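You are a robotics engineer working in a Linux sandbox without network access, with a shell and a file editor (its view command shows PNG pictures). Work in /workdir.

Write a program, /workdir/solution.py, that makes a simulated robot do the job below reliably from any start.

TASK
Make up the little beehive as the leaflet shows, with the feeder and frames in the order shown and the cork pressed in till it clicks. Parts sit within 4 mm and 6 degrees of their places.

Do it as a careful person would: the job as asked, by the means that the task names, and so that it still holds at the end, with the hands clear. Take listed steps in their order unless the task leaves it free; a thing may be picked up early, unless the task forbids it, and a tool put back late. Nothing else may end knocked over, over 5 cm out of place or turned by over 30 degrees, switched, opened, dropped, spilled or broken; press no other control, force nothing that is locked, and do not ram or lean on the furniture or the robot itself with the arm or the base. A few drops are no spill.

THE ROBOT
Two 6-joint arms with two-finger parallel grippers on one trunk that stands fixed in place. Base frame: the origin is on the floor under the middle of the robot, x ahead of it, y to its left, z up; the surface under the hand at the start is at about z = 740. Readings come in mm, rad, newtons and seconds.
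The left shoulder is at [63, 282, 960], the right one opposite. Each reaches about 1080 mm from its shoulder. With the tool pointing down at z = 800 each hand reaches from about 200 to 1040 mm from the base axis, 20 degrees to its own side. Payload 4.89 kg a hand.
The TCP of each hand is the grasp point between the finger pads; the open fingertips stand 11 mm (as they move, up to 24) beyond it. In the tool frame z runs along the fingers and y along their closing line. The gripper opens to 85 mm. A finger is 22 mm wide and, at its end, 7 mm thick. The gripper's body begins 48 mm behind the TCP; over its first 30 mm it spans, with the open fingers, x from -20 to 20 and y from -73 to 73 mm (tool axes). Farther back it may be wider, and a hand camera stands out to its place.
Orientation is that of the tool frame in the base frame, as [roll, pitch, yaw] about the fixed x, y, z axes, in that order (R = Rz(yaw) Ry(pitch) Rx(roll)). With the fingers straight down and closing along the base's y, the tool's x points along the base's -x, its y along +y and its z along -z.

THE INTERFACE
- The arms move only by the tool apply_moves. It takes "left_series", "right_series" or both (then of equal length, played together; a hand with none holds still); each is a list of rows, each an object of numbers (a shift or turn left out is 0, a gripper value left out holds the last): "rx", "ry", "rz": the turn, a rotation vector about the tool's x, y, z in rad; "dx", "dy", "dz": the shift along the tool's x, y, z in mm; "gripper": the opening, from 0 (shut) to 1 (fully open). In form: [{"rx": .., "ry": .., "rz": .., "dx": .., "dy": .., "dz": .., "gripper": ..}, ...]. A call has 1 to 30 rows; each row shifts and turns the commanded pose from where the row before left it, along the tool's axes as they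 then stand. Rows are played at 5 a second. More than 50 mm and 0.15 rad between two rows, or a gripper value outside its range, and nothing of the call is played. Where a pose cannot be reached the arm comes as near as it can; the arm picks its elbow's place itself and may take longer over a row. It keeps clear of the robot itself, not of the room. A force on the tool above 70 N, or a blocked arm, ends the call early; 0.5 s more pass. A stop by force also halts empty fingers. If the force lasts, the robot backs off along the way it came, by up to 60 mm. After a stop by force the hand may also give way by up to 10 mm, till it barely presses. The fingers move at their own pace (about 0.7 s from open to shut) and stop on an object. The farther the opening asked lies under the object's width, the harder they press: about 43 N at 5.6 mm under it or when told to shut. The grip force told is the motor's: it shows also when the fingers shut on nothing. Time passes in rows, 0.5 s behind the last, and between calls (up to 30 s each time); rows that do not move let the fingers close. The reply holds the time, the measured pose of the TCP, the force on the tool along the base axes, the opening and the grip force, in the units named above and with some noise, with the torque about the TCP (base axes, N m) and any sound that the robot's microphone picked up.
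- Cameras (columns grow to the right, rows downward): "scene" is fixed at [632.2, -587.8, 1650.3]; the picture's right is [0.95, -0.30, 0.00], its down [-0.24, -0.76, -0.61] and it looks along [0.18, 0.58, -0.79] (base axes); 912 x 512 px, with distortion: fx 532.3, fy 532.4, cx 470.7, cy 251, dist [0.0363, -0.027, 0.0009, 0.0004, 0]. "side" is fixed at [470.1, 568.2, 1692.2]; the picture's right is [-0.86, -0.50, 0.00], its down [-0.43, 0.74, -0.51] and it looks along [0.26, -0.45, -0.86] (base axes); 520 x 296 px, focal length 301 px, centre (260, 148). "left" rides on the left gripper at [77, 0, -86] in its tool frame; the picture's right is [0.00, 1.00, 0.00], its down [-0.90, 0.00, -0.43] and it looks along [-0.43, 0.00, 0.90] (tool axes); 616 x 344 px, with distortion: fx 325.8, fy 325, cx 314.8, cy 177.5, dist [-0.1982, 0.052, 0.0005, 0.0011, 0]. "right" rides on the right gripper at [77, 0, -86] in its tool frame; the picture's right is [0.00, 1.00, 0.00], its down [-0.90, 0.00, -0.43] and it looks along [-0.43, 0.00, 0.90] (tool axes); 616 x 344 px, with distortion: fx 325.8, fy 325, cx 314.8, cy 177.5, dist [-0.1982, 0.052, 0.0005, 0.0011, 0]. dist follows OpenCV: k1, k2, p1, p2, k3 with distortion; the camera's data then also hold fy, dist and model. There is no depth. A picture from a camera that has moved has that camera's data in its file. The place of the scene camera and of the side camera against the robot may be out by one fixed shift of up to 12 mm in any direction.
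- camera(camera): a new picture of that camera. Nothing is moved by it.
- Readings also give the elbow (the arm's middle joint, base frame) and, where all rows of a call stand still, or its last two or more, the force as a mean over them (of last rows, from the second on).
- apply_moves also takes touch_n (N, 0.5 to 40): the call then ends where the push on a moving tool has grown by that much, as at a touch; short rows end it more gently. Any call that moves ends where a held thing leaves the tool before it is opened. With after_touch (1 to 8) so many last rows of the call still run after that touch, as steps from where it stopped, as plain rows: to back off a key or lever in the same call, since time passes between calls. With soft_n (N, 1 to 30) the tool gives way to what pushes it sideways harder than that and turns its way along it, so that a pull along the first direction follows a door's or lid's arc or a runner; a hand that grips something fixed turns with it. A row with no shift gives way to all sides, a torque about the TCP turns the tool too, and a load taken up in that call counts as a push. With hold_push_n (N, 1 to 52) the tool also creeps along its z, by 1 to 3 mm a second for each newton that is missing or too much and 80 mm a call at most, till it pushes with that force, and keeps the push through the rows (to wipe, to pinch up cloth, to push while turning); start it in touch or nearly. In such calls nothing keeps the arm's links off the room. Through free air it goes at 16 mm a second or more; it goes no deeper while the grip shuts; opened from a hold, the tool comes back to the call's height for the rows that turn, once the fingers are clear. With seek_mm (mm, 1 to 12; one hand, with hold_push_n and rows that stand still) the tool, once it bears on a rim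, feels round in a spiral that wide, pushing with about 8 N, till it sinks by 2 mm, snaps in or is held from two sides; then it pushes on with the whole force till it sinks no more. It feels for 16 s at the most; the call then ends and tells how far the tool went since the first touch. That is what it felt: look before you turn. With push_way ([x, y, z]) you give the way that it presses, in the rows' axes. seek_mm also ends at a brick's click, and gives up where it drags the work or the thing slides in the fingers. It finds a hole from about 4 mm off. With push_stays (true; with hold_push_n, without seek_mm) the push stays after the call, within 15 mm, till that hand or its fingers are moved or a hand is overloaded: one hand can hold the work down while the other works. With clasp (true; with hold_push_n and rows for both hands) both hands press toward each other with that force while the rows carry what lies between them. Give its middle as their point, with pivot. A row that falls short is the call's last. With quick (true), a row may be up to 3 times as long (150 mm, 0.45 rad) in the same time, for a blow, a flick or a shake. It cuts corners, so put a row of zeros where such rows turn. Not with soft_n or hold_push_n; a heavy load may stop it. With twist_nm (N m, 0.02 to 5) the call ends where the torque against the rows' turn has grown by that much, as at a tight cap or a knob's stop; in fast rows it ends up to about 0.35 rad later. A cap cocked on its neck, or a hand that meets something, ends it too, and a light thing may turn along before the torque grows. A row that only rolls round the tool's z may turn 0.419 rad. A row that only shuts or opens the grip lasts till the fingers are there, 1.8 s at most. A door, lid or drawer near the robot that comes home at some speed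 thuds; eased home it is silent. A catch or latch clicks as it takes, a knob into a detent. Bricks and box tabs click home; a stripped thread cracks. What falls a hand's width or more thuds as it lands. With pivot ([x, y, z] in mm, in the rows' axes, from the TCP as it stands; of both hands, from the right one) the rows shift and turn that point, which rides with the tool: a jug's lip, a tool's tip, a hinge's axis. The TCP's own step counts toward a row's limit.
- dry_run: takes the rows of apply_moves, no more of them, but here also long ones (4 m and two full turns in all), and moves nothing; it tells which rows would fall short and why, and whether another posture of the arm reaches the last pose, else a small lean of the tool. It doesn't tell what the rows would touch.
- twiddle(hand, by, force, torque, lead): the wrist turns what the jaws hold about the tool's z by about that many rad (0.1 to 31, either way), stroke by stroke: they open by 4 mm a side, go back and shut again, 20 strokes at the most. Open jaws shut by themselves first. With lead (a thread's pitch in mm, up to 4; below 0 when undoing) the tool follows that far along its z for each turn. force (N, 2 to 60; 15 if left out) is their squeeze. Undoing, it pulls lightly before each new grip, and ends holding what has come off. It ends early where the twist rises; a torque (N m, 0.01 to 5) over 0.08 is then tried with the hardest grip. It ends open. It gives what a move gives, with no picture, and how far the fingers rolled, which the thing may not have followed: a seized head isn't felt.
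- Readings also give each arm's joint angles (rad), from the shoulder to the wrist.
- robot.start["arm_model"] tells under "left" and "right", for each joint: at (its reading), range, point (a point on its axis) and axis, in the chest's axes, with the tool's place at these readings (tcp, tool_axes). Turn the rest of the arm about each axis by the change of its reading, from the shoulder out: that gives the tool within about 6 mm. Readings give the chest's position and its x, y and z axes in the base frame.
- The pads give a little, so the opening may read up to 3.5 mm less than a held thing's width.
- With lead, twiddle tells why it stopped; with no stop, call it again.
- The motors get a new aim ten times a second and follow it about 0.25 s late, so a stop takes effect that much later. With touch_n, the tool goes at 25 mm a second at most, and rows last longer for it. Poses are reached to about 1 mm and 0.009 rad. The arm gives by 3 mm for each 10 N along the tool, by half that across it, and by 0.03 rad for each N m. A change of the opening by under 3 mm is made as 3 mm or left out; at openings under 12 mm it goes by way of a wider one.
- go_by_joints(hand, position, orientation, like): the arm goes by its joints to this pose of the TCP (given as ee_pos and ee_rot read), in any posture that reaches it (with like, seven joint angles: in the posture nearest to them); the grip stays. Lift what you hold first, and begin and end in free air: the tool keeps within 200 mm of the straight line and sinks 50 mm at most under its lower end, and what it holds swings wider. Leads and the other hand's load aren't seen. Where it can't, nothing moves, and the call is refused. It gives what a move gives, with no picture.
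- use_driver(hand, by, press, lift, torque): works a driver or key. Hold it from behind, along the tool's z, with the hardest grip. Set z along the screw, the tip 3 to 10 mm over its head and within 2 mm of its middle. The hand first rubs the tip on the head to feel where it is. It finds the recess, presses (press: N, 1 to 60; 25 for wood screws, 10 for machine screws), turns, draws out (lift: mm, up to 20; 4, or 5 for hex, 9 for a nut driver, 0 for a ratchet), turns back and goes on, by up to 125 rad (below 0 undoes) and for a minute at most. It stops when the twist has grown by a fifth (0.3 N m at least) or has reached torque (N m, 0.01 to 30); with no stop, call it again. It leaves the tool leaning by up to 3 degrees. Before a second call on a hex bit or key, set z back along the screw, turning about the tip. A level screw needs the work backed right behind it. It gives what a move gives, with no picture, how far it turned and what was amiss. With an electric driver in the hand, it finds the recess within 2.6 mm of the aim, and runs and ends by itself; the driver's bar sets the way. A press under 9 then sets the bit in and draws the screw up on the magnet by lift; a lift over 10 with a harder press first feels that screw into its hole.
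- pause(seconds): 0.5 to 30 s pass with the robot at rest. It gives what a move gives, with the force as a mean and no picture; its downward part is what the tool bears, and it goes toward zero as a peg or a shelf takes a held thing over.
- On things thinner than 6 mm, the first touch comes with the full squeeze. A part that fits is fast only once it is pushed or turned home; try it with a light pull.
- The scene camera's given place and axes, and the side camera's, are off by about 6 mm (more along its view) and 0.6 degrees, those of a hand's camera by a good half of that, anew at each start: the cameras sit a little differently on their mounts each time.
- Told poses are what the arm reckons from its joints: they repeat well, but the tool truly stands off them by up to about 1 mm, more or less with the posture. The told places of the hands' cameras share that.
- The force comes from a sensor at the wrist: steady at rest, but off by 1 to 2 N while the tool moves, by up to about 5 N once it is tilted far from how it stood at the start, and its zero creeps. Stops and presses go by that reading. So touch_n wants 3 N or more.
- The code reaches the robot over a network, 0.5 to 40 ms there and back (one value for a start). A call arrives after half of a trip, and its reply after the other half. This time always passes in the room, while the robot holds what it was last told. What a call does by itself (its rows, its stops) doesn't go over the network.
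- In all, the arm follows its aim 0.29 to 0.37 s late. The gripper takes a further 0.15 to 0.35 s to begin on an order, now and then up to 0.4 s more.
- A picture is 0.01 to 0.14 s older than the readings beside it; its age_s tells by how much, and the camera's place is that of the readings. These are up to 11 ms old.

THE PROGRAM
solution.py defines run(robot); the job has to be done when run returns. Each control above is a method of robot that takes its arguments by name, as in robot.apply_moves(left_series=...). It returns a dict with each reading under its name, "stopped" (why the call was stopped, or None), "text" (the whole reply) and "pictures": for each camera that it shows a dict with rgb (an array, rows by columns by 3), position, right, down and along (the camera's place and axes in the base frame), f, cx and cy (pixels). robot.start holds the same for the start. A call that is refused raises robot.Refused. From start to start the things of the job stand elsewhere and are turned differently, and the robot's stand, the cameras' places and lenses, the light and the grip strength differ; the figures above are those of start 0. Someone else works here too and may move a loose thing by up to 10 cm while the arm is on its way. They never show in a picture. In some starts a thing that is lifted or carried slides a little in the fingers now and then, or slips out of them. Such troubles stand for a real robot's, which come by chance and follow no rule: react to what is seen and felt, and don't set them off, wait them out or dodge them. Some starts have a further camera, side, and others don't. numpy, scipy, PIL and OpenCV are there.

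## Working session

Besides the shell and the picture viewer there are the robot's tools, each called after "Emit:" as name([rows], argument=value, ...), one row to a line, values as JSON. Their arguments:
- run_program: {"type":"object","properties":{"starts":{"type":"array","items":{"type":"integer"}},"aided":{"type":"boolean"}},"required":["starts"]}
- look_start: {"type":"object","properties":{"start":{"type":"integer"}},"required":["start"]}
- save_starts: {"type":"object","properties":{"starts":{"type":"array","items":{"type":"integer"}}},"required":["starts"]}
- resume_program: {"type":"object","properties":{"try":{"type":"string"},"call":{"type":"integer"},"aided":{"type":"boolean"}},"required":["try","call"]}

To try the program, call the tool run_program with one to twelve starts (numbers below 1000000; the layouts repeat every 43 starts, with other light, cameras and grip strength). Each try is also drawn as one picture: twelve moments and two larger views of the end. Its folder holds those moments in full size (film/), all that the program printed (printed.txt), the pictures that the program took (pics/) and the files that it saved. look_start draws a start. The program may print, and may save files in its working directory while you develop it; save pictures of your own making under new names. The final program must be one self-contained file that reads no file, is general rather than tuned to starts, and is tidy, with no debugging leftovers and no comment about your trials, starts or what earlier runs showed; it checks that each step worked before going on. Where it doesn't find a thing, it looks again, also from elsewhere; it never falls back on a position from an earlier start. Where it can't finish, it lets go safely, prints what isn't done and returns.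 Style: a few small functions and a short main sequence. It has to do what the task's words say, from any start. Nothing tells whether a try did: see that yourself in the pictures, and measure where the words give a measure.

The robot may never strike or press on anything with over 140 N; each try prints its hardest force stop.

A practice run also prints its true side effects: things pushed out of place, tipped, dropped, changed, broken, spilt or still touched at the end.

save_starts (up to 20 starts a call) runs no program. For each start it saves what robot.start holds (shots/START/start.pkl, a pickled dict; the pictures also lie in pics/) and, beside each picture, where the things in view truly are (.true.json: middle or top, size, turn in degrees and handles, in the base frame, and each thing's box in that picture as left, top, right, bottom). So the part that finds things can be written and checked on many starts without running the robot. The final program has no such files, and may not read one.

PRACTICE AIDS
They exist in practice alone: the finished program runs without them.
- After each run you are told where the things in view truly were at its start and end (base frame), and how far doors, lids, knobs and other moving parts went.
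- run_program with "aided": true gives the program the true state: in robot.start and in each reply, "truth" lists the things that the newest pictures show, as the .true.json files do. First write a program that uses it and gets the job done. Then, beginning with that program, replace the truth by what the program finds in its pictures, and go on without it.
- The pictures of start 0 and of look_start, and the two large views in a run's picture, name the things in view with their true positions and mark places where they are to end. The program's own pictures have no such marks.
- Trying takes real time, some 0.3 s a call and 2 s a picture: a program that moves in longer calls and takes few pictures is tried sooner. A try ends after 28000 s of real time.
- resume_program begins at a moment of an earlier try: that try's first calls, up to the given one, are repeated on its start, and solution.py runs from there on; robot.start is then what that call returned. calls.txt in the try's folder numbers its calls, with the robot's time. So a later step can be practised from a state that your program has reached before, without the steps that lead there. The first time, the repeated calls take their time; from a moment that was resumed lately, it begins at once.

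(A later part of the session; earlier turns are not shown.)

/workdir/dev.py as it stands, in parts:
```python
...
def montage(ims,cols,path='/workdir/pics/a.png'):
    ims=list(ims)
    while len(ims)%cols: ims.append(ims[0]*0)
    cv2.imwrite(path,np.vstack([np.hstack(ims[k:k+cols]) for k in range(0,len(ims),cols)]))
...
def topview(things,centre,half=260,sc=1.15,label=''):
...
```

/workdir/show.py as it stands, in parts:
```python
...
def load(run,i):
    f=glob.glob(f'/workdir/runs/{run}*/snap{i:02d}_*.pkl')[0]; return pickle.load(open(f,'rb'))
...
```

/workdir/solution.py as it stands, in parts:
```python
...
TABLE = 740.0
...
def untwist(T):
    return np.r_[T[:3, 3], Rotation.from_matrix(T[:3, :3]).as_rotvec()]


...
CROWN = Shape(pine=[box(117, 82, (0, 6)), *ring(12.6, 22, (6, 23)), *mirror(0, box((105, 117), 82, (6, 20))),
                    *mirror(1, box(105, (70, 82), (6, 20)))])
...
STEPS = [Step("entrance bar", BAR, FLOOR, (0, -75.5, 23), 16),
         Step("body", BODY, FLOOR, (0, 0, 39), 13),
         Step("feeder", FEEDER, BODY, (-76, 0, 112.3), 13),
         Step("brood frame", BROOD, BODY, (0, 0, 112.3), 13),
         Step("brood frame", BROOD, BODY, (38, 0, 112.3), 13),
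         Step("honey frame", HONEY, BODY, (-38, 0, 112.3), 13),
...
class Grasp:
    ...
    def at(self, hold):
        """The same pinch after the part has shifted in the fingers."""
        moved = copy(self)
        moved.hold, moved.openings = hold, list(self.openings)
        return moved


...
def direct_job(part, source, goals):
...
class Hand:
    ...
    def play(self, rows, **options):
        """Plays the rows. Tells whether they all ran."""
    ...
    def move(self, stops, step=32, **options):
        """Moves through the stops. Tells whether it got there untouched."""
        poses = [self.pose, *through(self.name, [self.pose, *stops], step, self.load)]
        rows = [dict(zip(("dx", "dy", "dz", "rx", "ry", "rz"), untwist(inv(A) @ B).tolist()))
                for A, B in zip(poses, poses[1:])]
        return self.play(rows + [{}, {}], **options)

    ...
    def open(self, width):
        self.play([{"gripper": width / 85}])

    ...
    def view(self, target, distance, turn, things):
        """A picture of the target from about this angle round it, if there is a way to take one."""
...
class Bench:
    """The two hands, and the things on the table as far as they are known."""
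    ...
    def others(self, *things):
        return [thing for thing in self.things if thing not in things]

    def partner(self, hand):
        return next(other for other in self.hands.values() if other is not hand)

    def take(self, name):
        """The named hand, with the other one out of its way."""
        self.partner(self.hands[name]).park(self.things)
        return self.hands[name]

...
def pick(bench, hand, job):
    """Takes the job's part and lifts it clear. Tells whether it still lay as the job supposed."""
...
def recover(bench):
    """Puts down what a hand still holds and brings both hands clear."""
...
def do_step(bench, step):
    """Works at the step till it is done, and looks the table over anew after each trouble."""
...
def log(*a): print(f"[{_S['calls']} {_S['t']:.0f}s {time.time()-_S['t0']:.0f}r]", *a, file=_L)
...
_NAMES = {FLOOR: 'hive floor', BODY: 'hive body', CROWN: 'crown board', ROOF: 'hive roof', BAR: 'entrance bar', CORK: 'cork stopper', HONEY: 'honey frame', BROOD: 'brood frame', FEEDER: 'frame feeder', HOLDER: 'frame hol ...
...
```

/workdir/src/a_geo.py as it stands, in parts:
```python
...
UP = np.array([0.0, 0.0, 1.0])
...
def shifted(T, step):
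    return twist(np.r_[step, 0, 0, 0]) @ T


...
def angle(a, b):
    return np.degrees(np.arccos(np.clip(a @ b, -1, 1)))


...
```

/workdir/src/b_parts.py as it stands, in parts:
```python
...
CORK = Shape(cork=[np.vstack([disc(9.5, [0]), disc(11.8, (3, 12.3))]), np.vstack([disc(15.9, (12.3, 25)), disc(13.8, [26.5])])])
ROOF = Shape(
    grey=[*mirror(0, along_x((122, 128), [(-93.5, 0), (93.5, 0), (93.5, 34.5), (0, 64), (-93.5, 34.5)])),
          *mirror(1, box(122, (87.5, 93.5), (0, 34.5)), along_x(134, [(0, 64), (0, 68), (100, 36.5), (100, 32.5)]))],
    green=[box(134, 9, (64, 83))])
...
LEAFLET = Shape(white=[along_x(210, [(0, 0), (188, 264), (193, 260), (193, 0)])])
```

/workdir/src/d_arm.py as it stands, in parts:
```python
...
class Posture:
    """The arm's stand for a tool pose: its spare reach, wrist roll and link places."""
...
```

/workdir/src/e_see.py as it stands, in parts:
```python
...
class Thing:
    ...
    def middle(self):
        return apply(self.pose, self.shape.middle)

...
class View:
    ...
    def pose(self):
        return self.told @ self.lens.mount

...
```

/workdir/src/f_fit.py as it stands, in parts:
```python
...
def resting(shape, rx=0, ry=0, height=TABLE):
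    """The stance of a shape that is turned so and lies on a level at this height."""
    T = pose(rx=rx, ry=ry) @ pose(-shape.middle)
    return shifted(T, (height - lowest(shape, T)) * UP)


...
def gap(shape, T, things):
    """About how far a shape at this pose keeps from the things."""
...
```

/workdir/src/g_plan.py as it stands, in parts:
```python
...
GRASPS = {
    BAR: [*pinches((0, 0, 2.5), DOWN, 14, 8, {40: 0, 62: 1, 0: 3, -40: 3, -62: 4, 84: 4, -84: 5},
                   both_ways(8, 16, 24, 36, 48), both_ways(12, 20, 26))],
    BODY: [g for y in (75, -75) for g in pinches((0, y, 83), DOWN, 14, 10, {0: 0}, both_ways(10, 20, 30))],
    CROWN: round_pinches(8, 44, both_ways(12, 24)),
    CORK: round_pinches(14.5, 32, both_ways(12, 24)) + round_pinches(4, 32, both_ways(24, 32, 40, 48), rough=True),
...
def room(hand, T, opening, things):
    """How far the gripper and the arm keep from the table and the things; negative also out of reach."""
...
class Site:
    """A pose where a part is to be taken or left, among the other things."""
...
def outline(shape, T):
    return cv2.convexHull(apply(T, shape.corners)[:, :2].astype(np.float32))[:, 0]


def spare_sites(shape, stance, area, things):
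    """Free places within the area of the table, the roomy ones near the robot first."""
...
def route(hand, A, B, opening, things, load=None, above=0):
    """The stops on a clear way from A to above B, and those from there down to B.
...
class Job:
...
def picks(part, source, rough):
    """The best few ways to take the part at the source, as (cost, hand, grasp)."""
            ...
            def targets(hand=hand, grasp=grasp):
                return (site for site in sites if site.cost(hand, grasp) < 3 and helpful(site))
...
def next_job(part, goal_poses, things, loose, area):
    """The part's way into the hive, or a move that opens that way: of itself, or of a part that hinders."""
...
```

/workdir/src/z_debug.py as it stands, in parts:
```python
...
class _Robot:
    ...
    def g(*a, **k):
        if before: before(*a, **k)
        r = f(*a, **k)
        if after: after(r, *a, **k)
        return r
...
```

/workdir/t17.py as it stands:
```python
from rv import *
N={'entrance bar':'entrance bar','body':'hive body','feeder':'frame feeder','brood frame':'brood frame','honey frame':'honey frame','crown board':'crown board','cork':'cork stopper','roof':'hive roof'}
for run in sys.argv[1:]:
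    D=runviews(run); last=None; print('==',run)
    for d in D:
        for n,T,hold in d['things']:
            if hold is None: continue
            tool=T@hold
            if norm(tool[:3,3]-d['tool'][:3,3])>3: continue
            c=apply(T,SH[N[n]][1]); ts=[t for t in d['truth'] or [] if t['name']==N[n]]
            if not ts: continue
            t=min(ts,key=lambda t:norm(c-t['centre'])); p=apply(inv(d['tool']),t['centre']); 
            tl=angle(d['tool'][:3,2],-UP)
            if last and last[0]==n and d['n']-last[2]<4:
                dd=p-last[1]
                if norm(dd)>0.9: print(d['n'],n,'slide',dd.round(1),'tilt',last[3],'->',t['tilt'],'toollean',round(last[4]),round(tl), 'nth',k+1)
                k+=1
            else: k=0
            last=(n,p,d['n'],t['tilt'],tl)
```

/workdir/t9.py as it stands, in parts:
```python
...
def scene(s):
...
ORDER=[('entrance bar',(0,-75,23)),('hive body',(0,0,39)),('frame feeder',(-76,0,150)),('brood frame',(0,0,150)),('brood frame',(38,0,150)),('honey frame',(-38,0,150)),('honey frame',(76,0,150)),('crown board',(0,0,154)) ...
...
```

```bash
cd /workdir && cat > t20.py <<'E'
from t9 import *
ims=[]
for s in map(int,sys.argv[1:]):
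    th=scene(s); ims.append(topview(th,(780,0),520,0.7,str(s))[60:-60])
    print(s,[(t.name.split()[-1],t.middle.round().tolist(),t.t['tilt']) for t in th if t.name in('cork stopper','frame feeder','entrance bar')])
montage(ims,2)
E
python t20.py 0 38 5 37
```

```text
0 [('stopper', [1034.0, -70.0, 753.0], 0), ('bar', [1053.0, 175.0, 748.0], 0), ('feeder', [925.0, 311.0, 801.0], 0)]
38 [('stopper', [896.0, 61.0, 753.0], 0), ('bar', [811.0, 101.0, 748.0], 0), ('feeder', [881.0, 146.0, 758.0], 101)]
5 [('stopper', [900.0, -156.0, 753.0], 0), ('bar', [865.0, -2.0, 748.0], 0), ('feeder', [928.0, -17.0, 750.0], 89)]
37 [('stopper', [876.0, 25.0, 753.0], 0), ('bar', [963.0, -77.0, 748.0], 0), ('feeder', [899.0, 244.0, 801.0], 0)]
```

View /workdir/pics/a.png

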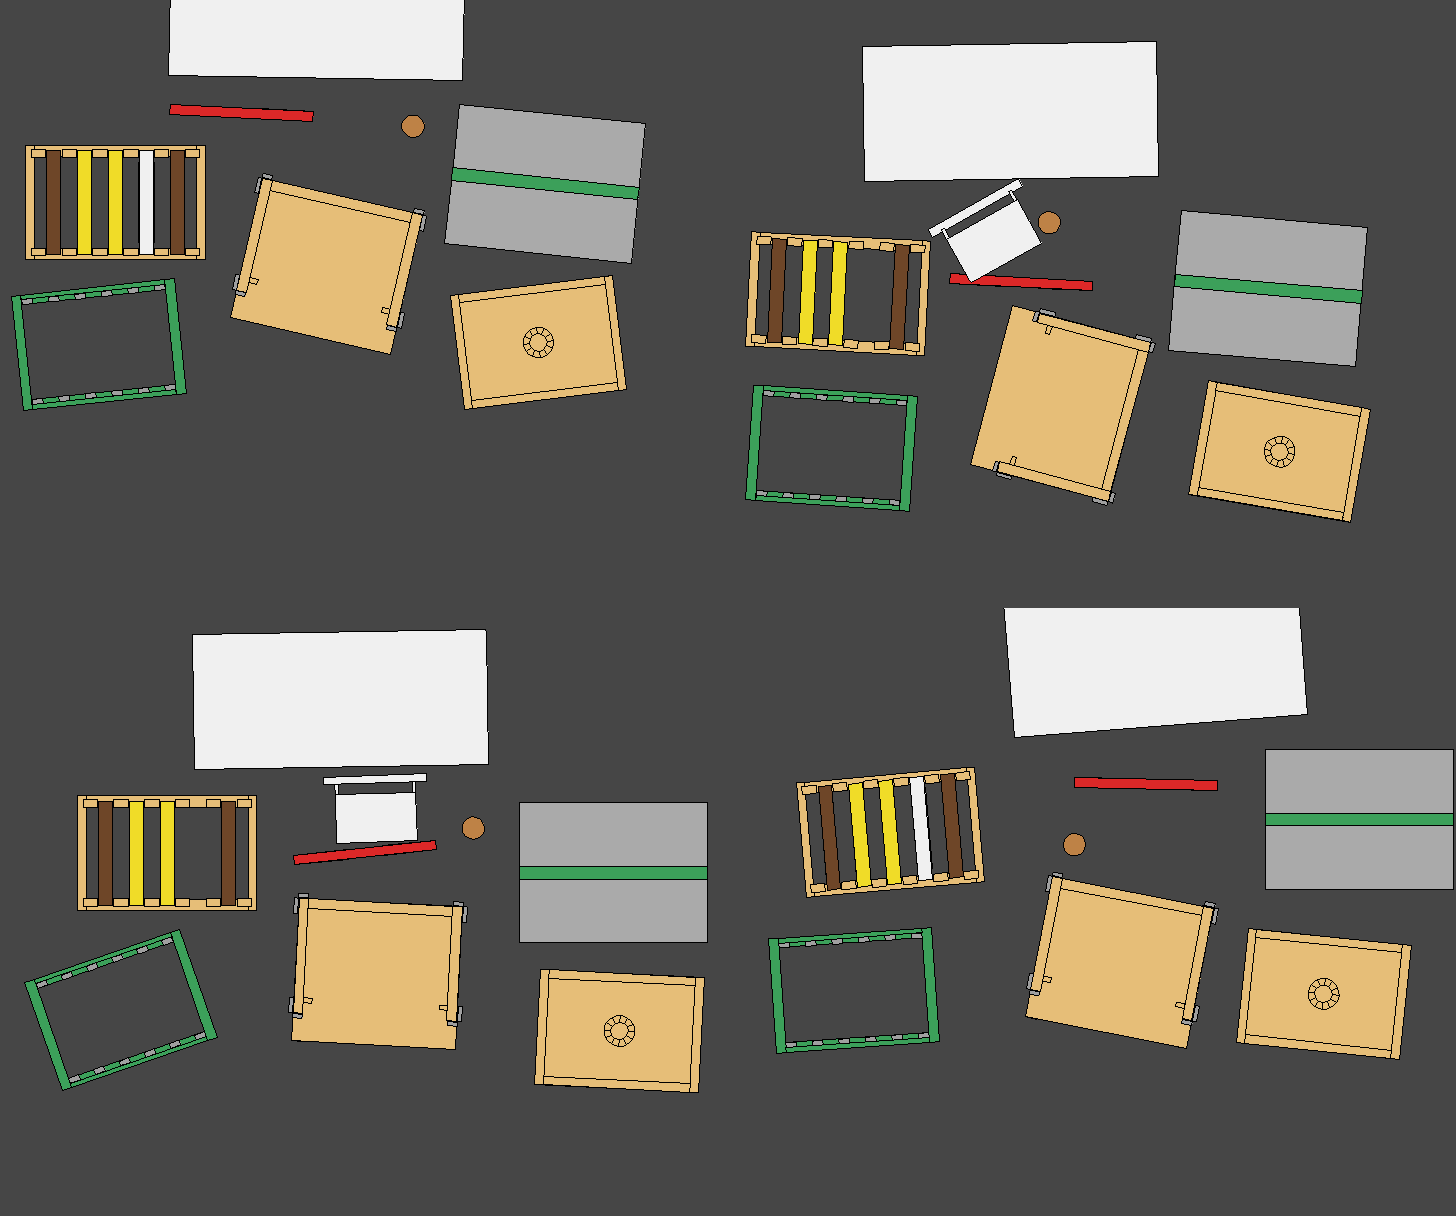

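```bash
cd /workdir
python t17.py 014_start6 014_start9 | awk -F'[][]' '{split($2,a," "); if (NF<2 || a[3]>1.4) print}'; cat > t21.py <<'E'
from t9 import *
s=int(sys.argv[1]); name=sys.argv[2]; th=scene(s); fl=[t for t in th if t.name=='hive floor'][0]; loose=[t for t in th if t.shape in GRASPS]
for n,p in ORDER:
    part=[t for t in loose if t.name==n][0]
    if n==name: break
    part.pose=fl.pose@pose(p); loose.remove(part)
for o in [None]+sorted(loose,key=lambda o:norm(o.middle-part.middle))[1:4]+['all']:
    src=Site(part.shape,part.pose,[t for t in th if t is not part and t is not o] if o!='all' else th[-1:])
    print(getattr(o,'name',o),src.rise,[(round(c,1),h,round(angle((part.pose@g.hold)[:3,2],-UP))) for c,h,g in picks(part,src,True)[:4]])
E
python t21.py 0 'cork stopper'; python t21.py 5 'frame feeder'; python t21.py 38 'entrance bar';  python t21.py 38 'frame feeder'
```

```text
== 014_start6
23 body slide [-0.3  2.   2.3] tilt 2 -> 1 toollean 0 2 nth 1
42 brood frame slide [ 2.3 -0.5  4. ] tilt 0 -> 2 toollean 0 0 nth 1
== 014_start9
37 feeder slide [58.9 42.6 25.5] tilt 1 -> 1 toollean 90 0 nth 2
None 24 []
hive roof 24 [(np.float64(5.3), 'right', 40), (np.float64(5.3), 'right', 40), (np.float64(5.6), 'right', 40), (np.float64(6.7), 'right', 40)]
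all 24 [(np.float64(3.8), 'right', 32), (np.float64(4.0), 'right', 32), (np.float64(4.0), 'right', 32), (np.float64(4.9), 'right', 40)]
None 24 [(np.float64(5.3), 'right', 17), (np.float64(5.3), 'right', 17), (np.float64(5.6), 'left', 17), (np.float64(6.2), 'right', 27)]
cork stopper 24 [(np.float64(5.3), 'right', 17), (np.float64(5.3), 'right', 17), (np.float64(5.6), 'left', 17), (np.float64(6.2), 'right', 27)]
brood frame 24 [(np.float64(5.3), 'right', 17), (np.float64(5.3), 'right', 17), (np.float64(5.6), 'left', 17), (np.float64(6.2), 'right', 27)]
honey frame 24 [(np.float64(5.3), 'right', 17), (np.float64(5.3), 'right', 17), (np.float64(5.6), 'left', 17), (np.float64(6.2), 'right', 27)]
all 24 [(np.float64(5.3), 'right', 17), (np.float64(5.3), 'right', 17), (np.float64(5.4), 'left', 36), (np.float64(5.4), 'left', 36)]
None None []
frame feeder 24 [(np.float64(1.0), 'left', 0), (np.float64(1.2), 'left', 8), (np.float64(1.2), 'left', 8), (np.float64(1.7), 'left', 16)]
cork stopper None []
brood frame None []
all 24 [(np.float64(1.0), 'left', 0), (np.float64(1.1), 'left', 0), (np.float64(1.2), 'left', 8), (np.float64(1.2), 'left', 8)]
None 112 []
cork stopper 112 []
brood frame 112 []
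honey frame 112 []
all 32 [(np.float64(2.4), 'left', 10), (np.float64(2.4), 'left', 10), (np.float64(2.6), 'left', 16), (np.float64(2.6), 'left', 16)]
```

```bash
cd /workdir && cat > t22.py <<'E'
from t9 import *
s=int(sys.argv[1]); name=sys.argv[2]; th=scene(s); fl=[t for t in th if t.name=='hive floor'][0]; loose=[t for t in th if t.shape in GRASPS]
area=cv2.convexHull(np.vstack([outline(t.shape,t.pose) for t in th if t.shape is not LEAFLET]))[:,0]
for n,p in ORDER:
    part=[t for t in loose if t.name==n][0]
    if n==name: break
    part.pose=fl.pose@pose(p); loose.remove(part)
goals=[fl.pose@pose(p,rz=a) for a in range(0,360,30 if part.shape is CORK else 180)]
j=next_job(part,goals,th,loose,area)
if j:
    t=next(iter(j.targets())); h,g=j.hand,j.grasp; j.part.hold=g.hold
    _t=through
    def through(hand,stops,step=32,load=None):
        P=_t(hand,stops,step,load)
        if step==24:
            for k,T in enumerate(P):
                po=Posture(hand,T); r=room(hand,T,g.width,j.source.others); gp=gap(load.shape,T@inv(load.hold),j.source.others)
                if po.spare<=0 or min(r,gp)<4: print(k,len(P),T[:3,3].round(),'spare %.0f roll %.0f room %.1f gap %.1f'%(po.spare,po.roll,r,gp),po.fine); break
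        return P
    A=shifted(j.source.pose@g.hold,j.source.rise*UP);B=shifted(t.pose@g.hold,t.rise*UP); print(h,A[:3,3].round(),B[:3,3].round(),A[:3,2].round(2),B[:3,2].round(2),Posture(h,A).spare,Posture(h,A).roll,Posture(h,B).roll)
    print(bool(route(h,A,B,g.width,j.source.others,j.part)))
else:
    roof=[t for t in loose if 'roof' in t.name][0]; o=[t for t in th if t is not roof]
    print(picks(roof,Site(ROOF,roof.pose,o),True)[:3],len(spare_sites(ROOF,resting(ROOF),area,o)))
E
python t22.py 29 'frame feeder'; python t22.py 37 'cork stopper'; python t22.py 0 'cork stopper'
```

```text
left [949. 167. 874.] [ 583.  -87. 1017.] [-0.04 -0.5  -0.87] [ 0.04 -0.5  -0.87] 6.987335666147601 95.88335724830239 56.33039152294139
False
left [880.  37. 794.] [653. 177. 794.] [-0.19 -0.49 -0.85] [-0.51  0.14 -0.85] 18.689149985117524 -75.25578627012838 3.3615906994148563
False
[(np.float64(0.9456606557174753), 'right', <dev.Grasp object at 0x7f2ebb55acf0>), (np.float64(0.9456606557174753), 'right', <dev.Grasp object at 0x7f2ebb55b150>), (np.float64(1.4935124887175637), 'right', <dev.Grasp object at 0x7f2ebb55ac80>)] 48
```

```bash
cd /workdir && sed -i 's/^    A=shifted(j.source/    import dev; dev.through=through\n    A=shifted(j.source/' t22.py && echo "    print([(x.pose[:2,3].round().tolist(),[round(x.cost(h,GRASPS[ROOF][0]),1) for h in SIDE]) for x in spare_sites(ROOF,resting(ROOF),area,o)[::4]])" >> t22.py; python t22.py 29 'frame feeder' | head -18; python t22.py 37 'cork stopper' | head -8; python t22.py 0 'cork stopper' | tail -1
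```

```text
left [949. 167. 874.] [ 583.  -87. 1017.] [-0.04 -0.5  -0.87] [ 0.04 -0.5  -0.87] 6.987335666147601 95.88335724830239 56.33039152294139
4 31 [930. 172. 942.] spare 13 roll 96 room 30.0 gap 3.0 True
2 32 [930. 172. 930.] spare 16 roll 96 room 30.0 gap 3.0 True
4 36 [930. 172. 942.] spare 13 roll 96 room 30.0 gap 3.0 True
2 37 [930. 172. 930.] spare 16 roll 96 room 30.0 gap 3.0 True
3 38 [930. 173. 941.] spare 13 roll 96 room 30.0 gap 2.6 True
4 38 [930. 172. 942.] spare 13 roll 96 room 30.0 gap 3.0 True
3 43 [930. 173. 941.] spare 13 roll 96 room 30.0 gap 2.6 True
2 40 [930. 172. 930.] spare 16 roll 96 room 30.0 gap 3.0 True
2 45 [930. 172. 933.] spare 15 roll 96 room 30.0 gap 3.5 True
4 46 [930. 172. 942.] spare 13 roll 96 room 30.0 gap 3.0 True
3 45 [930. 173. 941.] spare 13 roll 96 room 30.0 gap 2.6 True
2 50 [930. 172. 933.] spare 15 roll 96 room 30.0 gap 3.5 True
2 45 [930. 172. 930.] spare 16 roll 96 room 30.0 gap 3.0 True
2 52 [930. 172. 933.] spare 15 roll 96 room 30.0 gap 3.5 True
3 52 [930. 173. 941.] spare 13 roll 96 room 30.0 gap 2.6 True
2 60 [930. 172. 933.] spare 15 roll 96 room 30.0 gap 3.5 True
False
left [880.  37. 794.] [653. 177. 794.] [-0.19 -0.49 -0.85] [-0.51  0.14 -0.85] 18.689149985117524 -75.25578627012838 3.3615906994148563
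0 40 [880.  37. 816.] spare 17 roll -75 room 2.1 gap 19.6 True
0 46 [880.  37. 809.] spare 18 roll -75 room 2.3 gap 22.1 True
0 46 [880.  37. 816.] spare 17 roll -75 room 2.1 gap 19.6 True
0 52 [880.  37. 809.] spare 18 roll -75 room 2.3 gap 22.1 True
0 50 [880.  37. 813.] spare 17 roll -75 room 2.3 gap 20.6 True
0 51 [880.  37. 816.] spare 17 roll -75 room 2.1 gap 19.6 True
0 56 [880.  37. 813.] spare 17 roll -75 room 2.3 gap 20.6 True
[([844.0, -235.0], [inf, np.float64(0.2)]), ([868.0, -235.0], [inf, np.float64(0.3)]), ([820.0, -211.0], [inf, np.float64(1.5)]), ([796.0, -211.0], [inf, inf]), ([820.0, -211.0], [inf, inf]), ([820.0, -259.0], [inf, np.float64(0.2)]), ([820.0, -235.0], [inf, np.float64(0.2)]), ([844.0, -235.0], [inf, np.float64(0.2)]), ([868.0, -211.0], [inf, inf]), ([868.0, -235.0], [inf, np.float64(0.3)]), ([892.0, -235.0], [inf, np.float64(0.3)]), ([892.0, -235.0], [inf, np.float64(1.8)])]
```

```bash
cd /workdir && cat > src/z_drop.py <<'E'


def _run(robot):
    bench = Bench(robot)
    for step in STEPS[:2]: do_step(bench, step)
    odd = bench.hive.pose[1, 3] > 0
    shares = (0.8, 0.97, 0.6, 0.4, 0.2, 0.75, 0.6, 0.55) if odd else (0.5, 0.88, 0.7, 0.3, 0.1, 0.55, 0.9, 0.75)
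    for step, share in zip(STEPS[2:], shares):
        try:
            bench.hive.seats.setdefault(CROWN, pose((0, 0, 154)))
            parts = [p for p in bench.loose if p.shape is step.shape]
            job = min(filter(None, [direct_job(p, Site(p.shape, p.pose, bench.others(p)), [Site(p.shape, T, bench.others(p)) for T in step.goals(bench.hive)]) for p in parts]), key=lambda j: j.cost)
            hand, part = bench.take(job.hand), job.part
            if not pick(bench, hand, job): continue
            site = job.targets()[0]
            way = route(hand.name, hand.pose, shifted(site.pose, site.rise * UP) @ part.hold, hand.opening, bench.others(part), part)
            poses = [hand.pose, *through(hand.name, [hand.pose, *way[0]], 24, part)]
            d = np.array([norm(T[:2, 3] - poses[0][:2, 3]) for T in poses]); k = int(np.argmax(d >= share * d[-1]))
            rows = [dict(zip(("dx", "dy", "dz", "rx", "ry", "rz"), untwist(inv(A) @ B).tolist())) for A, B in zip(poses, poses[1:])][:k + 2]
            rows[max(0, k - 2)]["gripper"] = min(1, (hand.opening + 14) / 85)
            hand.play(rows + [{}] * 3); at = part.middle
            hand.load = part.hold = None; bench.loose.remove(part)
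            _S.update(keep=True, truth=[]); n0 = _S["n"]
            hand.move([shifted(hand.pose, 60 * UP - 60 * hand.pose[:3, 0] * 0 - np.array([40, 0, 0]))])
            for name in (job.hand, bench.partner(hand).name):
                for turn in (-60, 0, 60): bench.take(name).view(np.r_[at[:2], TABLE + 50], 420, turn, bench.things)
            ts = [t for t in _S["truth"] if _NAMES[part.shape] in t["name"]]
            log("DROP", part.name, share, at.round(), "views", n0, _S["n"], list({str(t["centre"]): (t["centre"], t["tilt"], t["foot_top_z"]) for t in ts}.values()))
            _S["keep"] = False
        except (Stuck, ValueError) as e:
            log("skip", step.name, e); _S["stucks"] = []; recover(bench)
    recover(bench)
E
cat > build.py <<'E'
import sys,glob
fs=sorted(glob.glob('/workdir/src/[a-y]_*.py'))+[f'/workdir/src/z_{a}.py' for a in sys.argv[1:]]
open('/workdir/solution.py','w').write(''.join(open(f).read() for f in fs))
E
python build.py debug drop
```

```text
(no output)
```

Emit:
run_program(starts=[3,7], aided=true)

```text
start 3: the program ran to its end; ended at 680 s after 287 calls; force stops 0; side effects: none; picture: runs/015_start3/film.png
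truly, at the start (base frame, mm): hive floor middle [599.0, -156.0, 766.0], turned 96.0 degrees; entrance bar middle [755.0, -105.0, 748.0], turned -90.0 degrees; hive body middle [547.0, 120.0, 797.0], turned -90.0 degrees; frame feeder middle [851.0, -206.0, 787.0], turned -2.0 degrees; honey frame middle [740.0, 199.0, 800.0], turned -83.0 degrees; brood frame middle [735.0, 243.0, 800.0], turned -83.0 degrees; brood frame middle [757.0, 69.0, 800.0], turned -83.0 degrees; honey frame middle [746.0, 156.0, 800.0], turned -83.0 degrees; crown board middle [521.0, -448.0, 751.0], turned 75.0 degrees; hive roof middle [761.0, -455.0, 782.0], turned -86.0 degrees; cork stopper middle [801.0, -208.0, 753.0], turned 129.0 degrees; frame holder middle [746.0, 156.0, 793.0], turned -83.0 degrees
truly, at the end (base frame, mm): hive floor middle [598.0, -153.0, 766.0], turned 95.0 degrees; entrance bar middle [656.0, -148.0, 772.0], turned -85.0 degrees; hive body middle [581.0, -153.0, 837.0], turned -86.0 degrees; frame feeder middle [860.0, -45.0, 751.0], turned -174.0 degrees; honey frame middle [732.0, 106.0, 860.0], turned -85.0 degrees; brood frame middle [544.0, -21.0, 789.0], turned -92.0 degrees; brood frame middle [587.0, -106.0, 906.0], turned -85.0 degrees; honey frame middle [746.0, 155.0, 800.0], turned -83.0 degrees; crown board middle [490.0, -421.0, 751.0], turned 100.0 degrees; hive roof middle [822.0, -350.0, 782.0], turned -97.0 degrees; cork stopper middle [594.0, -161.0, 777.0], turned 61.0 degrees
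built 2 views 95 stucks []

start 7: the program ran to its end; ended at 465 s after 235 calls; force stops 0; side effects: wh bar is still touched; picture: runs/015_start7/film.png
truly, at the start (base frame, mm): hive floor middle [626.0, -154.0, 766.0], turned 85.0 degrees; entrance bar middle [792.0, -192.0, 748.0], turned 85.0 degrees; hive body middle [618.0, 197.0, 797.0], turned -97.0 degrees; frame feeder middle [887.0, -70.0, 787.0], turned -156.0 degrees; honey frame middle [818.0, 212.0, 800.0], turned -89.0 degrees; brood frame middle [817.0, 256.0, 800.0], turned -89.0 degrees; brood frame middle [820.0, 80.0, 800.0], turned -89.0 degrees; honey frame middle [818.0, 168.0, 800.0], turned -89.0 degrees; crown board middle [659.0, -484.0, 751.0], turned -94.0 degrees; hive roof middle [869.0, -447.0, 782.0], turned -91.0 degrees; cork stopper middle [949.0, 66.0, 753.0], turned -91.0 degrees; frame holder middle [818.0, 168.0, 793.0], turned -89.0 degrees
truly, at the end (base frame, mm): hive floor middle [626.0, -154.0, 766.0], turned 85.0 degrees; entrance bar middle [678.0, -8.0, 818.0], turned 165.0 degrees; hive body middle [618.0, 197.0, 797.0], turned -97.0 degrees; frame feeder middle [887.0, -70.0, 787.0], turned -156.0 degrees; honey frame middle [818.0, 212.0, 800.0], turned -89.0 degrees; brood frame middle [817.0, 256.0, 800.0], turned -89.0 degrees; brood frame middle [820.0, 80.0, 800.0], turned -89.0 degrees; honey frame middle [818.0, 168.0, 800.0], turned -89.0 degrees; crown board middle [659.0, -484.0, 751.0], turned -94.0 degrees; hive roof middle [869.0, -447.0, 782.0], turned -91.0 degrees; cork stopper middle [949.0, 66.0, 753.0], turned -91.0 degrees; frame holder middle [818.0, 168.0, 793.0], turned -89.0 degrees
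^^^^^^^
AssertionError: ABORT

built 0 views 72 stucks ['there was no way to set the entrance bar down', 'there was no way to set the entrance bar down', 'the entrance bar did not go in', 'there was no way to set the entrance bar down', 'there was no way to set the entrance bar down', 'there was no way to set the entrance bar down']
```

```bash
cd /workdir; sed -n 16,75p runs/015_start7/log.txt | cut -c1-190; echo; grep "DROP\|skip\|HEARD\|left the" runs/015_start3/log.txt | cut -c1-260
```

```text
[34 95s 116r] PICK entrance bar right final cost 2.0 lean 0 hold [-40.    0.   26.9   0.  180.    0. ] rise 24
[37 102s 125r]  refind entrance bar [12] 0.89 moved 0.7 err[-0.5  0.4 -0. ] y0.3 t0.0/0
[39 107s 135r]  refind entrance bar [13] 0.86 moved 0.2 err[-0.4  0.5 -0. ] y0.3 t0.0/0
[44 114s 150r]  load [14] 0.81 d [ 0.3  0.3  0.  -0.   0.  -0. ] err[-0.5  0.2  0.3] y0.4 t0.0/0 w 14.1
[46 117s 155r]  load [15] 0.86 d [ 0.3 -0.3  0.   0.   0.   0.2] err[-0.1  0.3 -0.3] y0.1 t0.0/0 w 14.1
[46 117s 155r]  refind hive [15] 0.71 moved 0.3 err[-1.   0.2  0. ] y0.3 t0.0/0
[48 120s 161r]  load [16] 0.85 d [-0.2  0.2 -0.  -0.   0.   0. ] err[-0.3  0.2  1.7] y0.1 t0.0/2 w 14.1
[48 120s 161r]  refind hive [16] 0.68 moved 0.1 err[-1.  0.  0.] y0.3 t0.0/0
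[52 127s 177r]   stop right row 11 : touch  [680.7, -198.7, 793.8] [0.2, -0.3, 0.6] 14.1
[52 127s 177r]  down [ 0.  -0.3  4.6 -0.2 -0.5  0.3]
[53 127s 178r]  load [17] 0.82 d [ 0.4  0.3 -0.  -0.  -0.  -0.3] err[-0.7 -0.3 -1.3] y-0.1 t0.5/3 w 14.1
[53 127s 178r]  refind hive [17] 0.64 moved 0.1 err[-1.1  0.   0. ] y0.4 t0.0/0
[59 143s 207r]  refind hive [18, 19] 0.78 moved 0.1 err[-1.   0.1  0. ] y0.3 t0.0/0
[59 143s 207r] VERIFY entrance bar False 0.72 [ 0.5 -7.6  0.   0.   0.  -1.7] err[-0.8  0.1  0. ] y-0.4 t0.0/90
[59 143s 208r] PICK entrance bar right final cost 2.0 lean 0 hold [ 40.    0.   26.9 180.    0.    0. ] rise 48
[63 154s 223r]  refind entrance bar [20] 0.68 moved 0.5 err[-0.4 -0.2  0. ] y-0.5 t0.0/90
[65 158s 230r]  refind entrance bar [21] 0.64 moved 0.3 err[-0.3  0.   0. ] y-0.5 t0.0/90
[72 169s 245r]  load [22] 0.83 d [ 0.5  0.2 -6.6  0.4 -0.4  0.1] err[-0.3  0.6  7.1] y0.5 t0.6/90 w 15.7
[72 169s 245r] STUCK there was no way to set the entrance bar down score 0.83 in ['do_step', 'advance', 'seat', 'carry']
[73 171s 250r] STUCK there was no way to set the entrance bar down score 0.83 in ['do_step', 'recover', 'set_aside', 'carry']
[74 176s 258r]   stop right row 11 : touch  [696.3, -119.0, 790.1] [-0.3, -0.1, 1.6] 15.7
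[77 185s 271r] SURVEY
[94 210s 315r] surveyed [('hive', 'err[-1.  -0.4  0. ] y0.2 t0.0/0'), ('holder', 'err[-0.5 -0.2  0.5] y0.0 t0.0/0')] [array([-1.8, -0.7, -3.7, -0.2,  0.4,  0.3]), array([-1.6, -0.2, -3.6,  0
[94 210s 315r] PICK entrance bar right final cost 1.6 lean 8 hold [  36.6    0.    28.2 -179.6   -0.   -12.6] rise 40
[97 219s 323r]  refind entrance bar [31] 0.74 moved 2.8 err[-0.4  2.4  6.9] y0.3 t0.6/90
[99 223s 332r]  refind entrance bar [32] 0.71 moved 2.3 err[-0.5  0.2  6.9] y0.4 t0.6/90
[106 234s 347r]  load [33] 0.8 d [-0.   0.4 -0.   0.  -0.  -0.1] err[0.4 0.3 7.4] y0.5 t0.6/90 w 15.7
[109 243s 362r]  load [34] 0.77 d [-0.1 -0.2 -0.  -0.   0.  -0. ] err[-0.3 -0.9  7.3] y0.4 t0.3/90 w 15.7
[109 243s 362r]  refind hive [34] 0.67 moved 0.7 err[-1.1  0.3  0. ] y0.5 t0.0/0
[111 246s 368r]  load [35] 0.8 d [ 0.2  0.1  0.  -0.   0.   0.2] err[-0.2 -0.6  7.3] y0.1 t0.3/90 w 15.7
[111 246s 368r]  refind hive [35] 0.65 moved 0.3 err[-1.  0.  0.] y0.4 t0.0/0
[115 252s 380r]   stop right row 9 : touch  [681.0, -195.5, 798.3] [0.1, -0.7, 0.6] 15.7
[115 252s 380r]  down [ 0.1  0.7  6.7  0.2  0.1 -0.1]
[116 252s 381r]  load [36] 0.83 d [-0.1  0.3 -0.   0.  -0.  -0.1] err[-0.1 -0.7  6.7] y0.4 t0.3/90 w 15.7
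[116 252s 381r]  refind hive [36] 0.67 moved 0.2 err[-0.8  0.2  0. ] y0.2 t0.0/0
[118 255s 387r]  load [37] 0.79 d [ 0.1 -0.2 -0.  -0.   0.   0.1] err[-0.4 -0.4  7. ] y0.4 t0.3/89 w 15.7
[118 255s 387r]  refind hive [37] 0.64 moved 0.2 err[-1.  0.  0.] y0.4 t0.0/0
[122 261s 400r]   stop right row 9 : touch  [680.3, -196.7, 798.3] [-0.7, -0.6, 1.5] 15.7
[122 261s 400r]  down [ 0.3 -0.1  6.7  0.1  0.1 -0.1]
[123 261s 401r]  load [38] 0.79 d [-0.  -0.1  0.   0.   0.  -0.1] err[-0.5 -1.   6.7] y0.4 t0.2/90 w 15.7
[123 261s 401r]  refind hive [38] 0.67 moved 0.2 err[-1.2  0.1  0. ] y0.6 t0.0/0
[125 264s 407r]  load [39] 0.8 d [ 0.   0.2  0.  -0.   0.   0. ] err[-0.5  0.   6.5] y0.4 t0.3/90 w 15.7
[125 264s 407r]  refind hive [39] 0.66 moved 0.3 err[-1.1  0.1  0. ] y0.3 t0.0/0
[129 270s 427r]   stop right row 10 : touch  [680.2, -193.4, 798.5] [-0.2, -0.1, 1.0] 15.7
[129 270s 427r]  down [-0.9 -0.4  6.9  0.2  0.1  0.1]
[130 270s 428r]  load [40] 0.83 d [-0.  -0.3  0.   0.  -0.  -0.1] err[ 0.5 -0.7  6.9] y0.5 t0.3/90 w 15.7
[130 270s 428r]  refind hive [40] 0.68 moved 1.1 err[-0.4 -0.  -0. ] y0.4 t0.0/0
[132 272s 436r]  load [41] 0.81 d [-0.1  0.1 -0.  -0.   0.   0.1] err[-0.1 -0.8  6.5] y0.4 t0.3/89 w 15.7
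[132 272s 436r]  refind hive [41] 0.63 moved 0.6 err[-1.  -0.2 -0. ] y0.5 t0.0/0
[136 279s 447r]   stop right row 8 : touch  [679.8, -197.2, 801.8] [0.2, -0.4, 1.9] 15.7
[136 279s 447r]  down [ 0.3 -0.8 10.4 -0.2  0.3  0.3]
[137 279s 447r]  load [42] 0.8 d [ 0.   0.1  0.   0.   0.  -0. ] err[-0.5 -1.3  5.3] y-0.2 t0.3/90 w 15.7
[137 279s 448r]  refind hive [42] 0.67 moved 1.4 err[-0.9 -0.6  0. ] y0.3 t0.0/0
[139 281s 453r]  load [43] 0.82 d [ 0.   0.3  0.   0.   0.  -0.1] err[-0.8 -0.3  4.6] y0.4 t0.4/90 w 15.7
[139 281s 454r]  refind hive [43] 0.64 moved 0.4 err[-1.3 -0.4  0. ] y0.4 t0.0/0
[143 287s 465r]   stop right row 7 : touch  [680.2, -193.6, 803.6] [-0.1, -0.1, 0.6] 15.7
[143 287s 465r]  down [-0.  -0.4 12.1 -0.   0.2 -0.2]
[144 287s 466r]  load [44] 0.8 d [-0.2 -0.1 -0.   0.   0.  -0. ] err[-0.9 -0.6  4.1] y0.2 t0.2/90 w 15.7
[144 287s 466r]  refind hive [44] 0.69 moved 0.4 err[-1.  -0.2  0. ] y0.2 t0.0/0
[146 290s 471r]  load [45] 0.82 d [-0.  -0.4 -0.  -0.   0.   0. ] err[-0.8 -0.9  3.8] y0.3 t0.5/90 w 15.7

[106 235s 379r]    right  HEARD thud [661.0, -233.1, 1026.7] [-0.5, 0.1, -0.4] 34.0
[120 269s 436r] DROP feeder 0.5 [ 673. -225.  967.] views 34 40 [([897.0, -43.0, 785.0], 146, [739.0, 831.0])]
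[144 327s 541r] DROP brood frame 0.88 [ 582. -157.  968.] views 43 49 [([735.0, 243.0, 800.0], 0, [752.0, 849.0]), ([586.0, -109.0, 906.0], 37, [823.0, 990.0])]
[158 360s 586r]    left  HEARD thud [580.3, -84.2, 1027.3] [-0.1, 0.0, 0.3] 34.0
[172 394s 631r] DROP brood frame 0.7 [594. -83. 966.] views 52 58 [([544.0, -21.0, 788.0], 0, [740.0, 837.0]), ([586.0, -109.0, 906.0], 37, [823.0, 990.0])]
[199 458s 717r] DROP honey frame 0.3 [673.  28. 923.] views 61 67 [([732.0, 106.0, 860.0], 47, [772.0, 947.0]), ([746.0, 155.0, 800.0], 0, [752.0, 849.0])]
[204 472s 737r] skip honey frame something was in the way
[230 538s 816r] DROP crown board 0.55 [ 568. -228.  932.] views 71 77 [([512.0, -358.0, 831.0], 45, [740.0, 922.0])]
[244 572s 862r]    right  HEARD thud [582.8, -157.0, 967.2] [-0.6, -0.1, 0.0] 45.1
[258 604s 904r] DROP cork 0.9 [ 583. -157.  942.] views 80 86 [([595.0, -161.0, 777.0], 0, [764.0, 790.0])]
[286 674s 983r] DROP roof 0.75 [ 597. -184.  961.] views 89 95 [([822.0, -350.0, 782.0], 180, [740.0, 824.0])]
```

```bash
cd /workdir
python rv.py 015_start3 0.8 3 35r 38r 44r 53r 56r 62r 65r 72r 75r 90r 93r 81r && cp pics/a.png pics/b.png && python rv.py 015_start7 1.2 2 17 18r 19r 21r
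```

```text
(no output)
```

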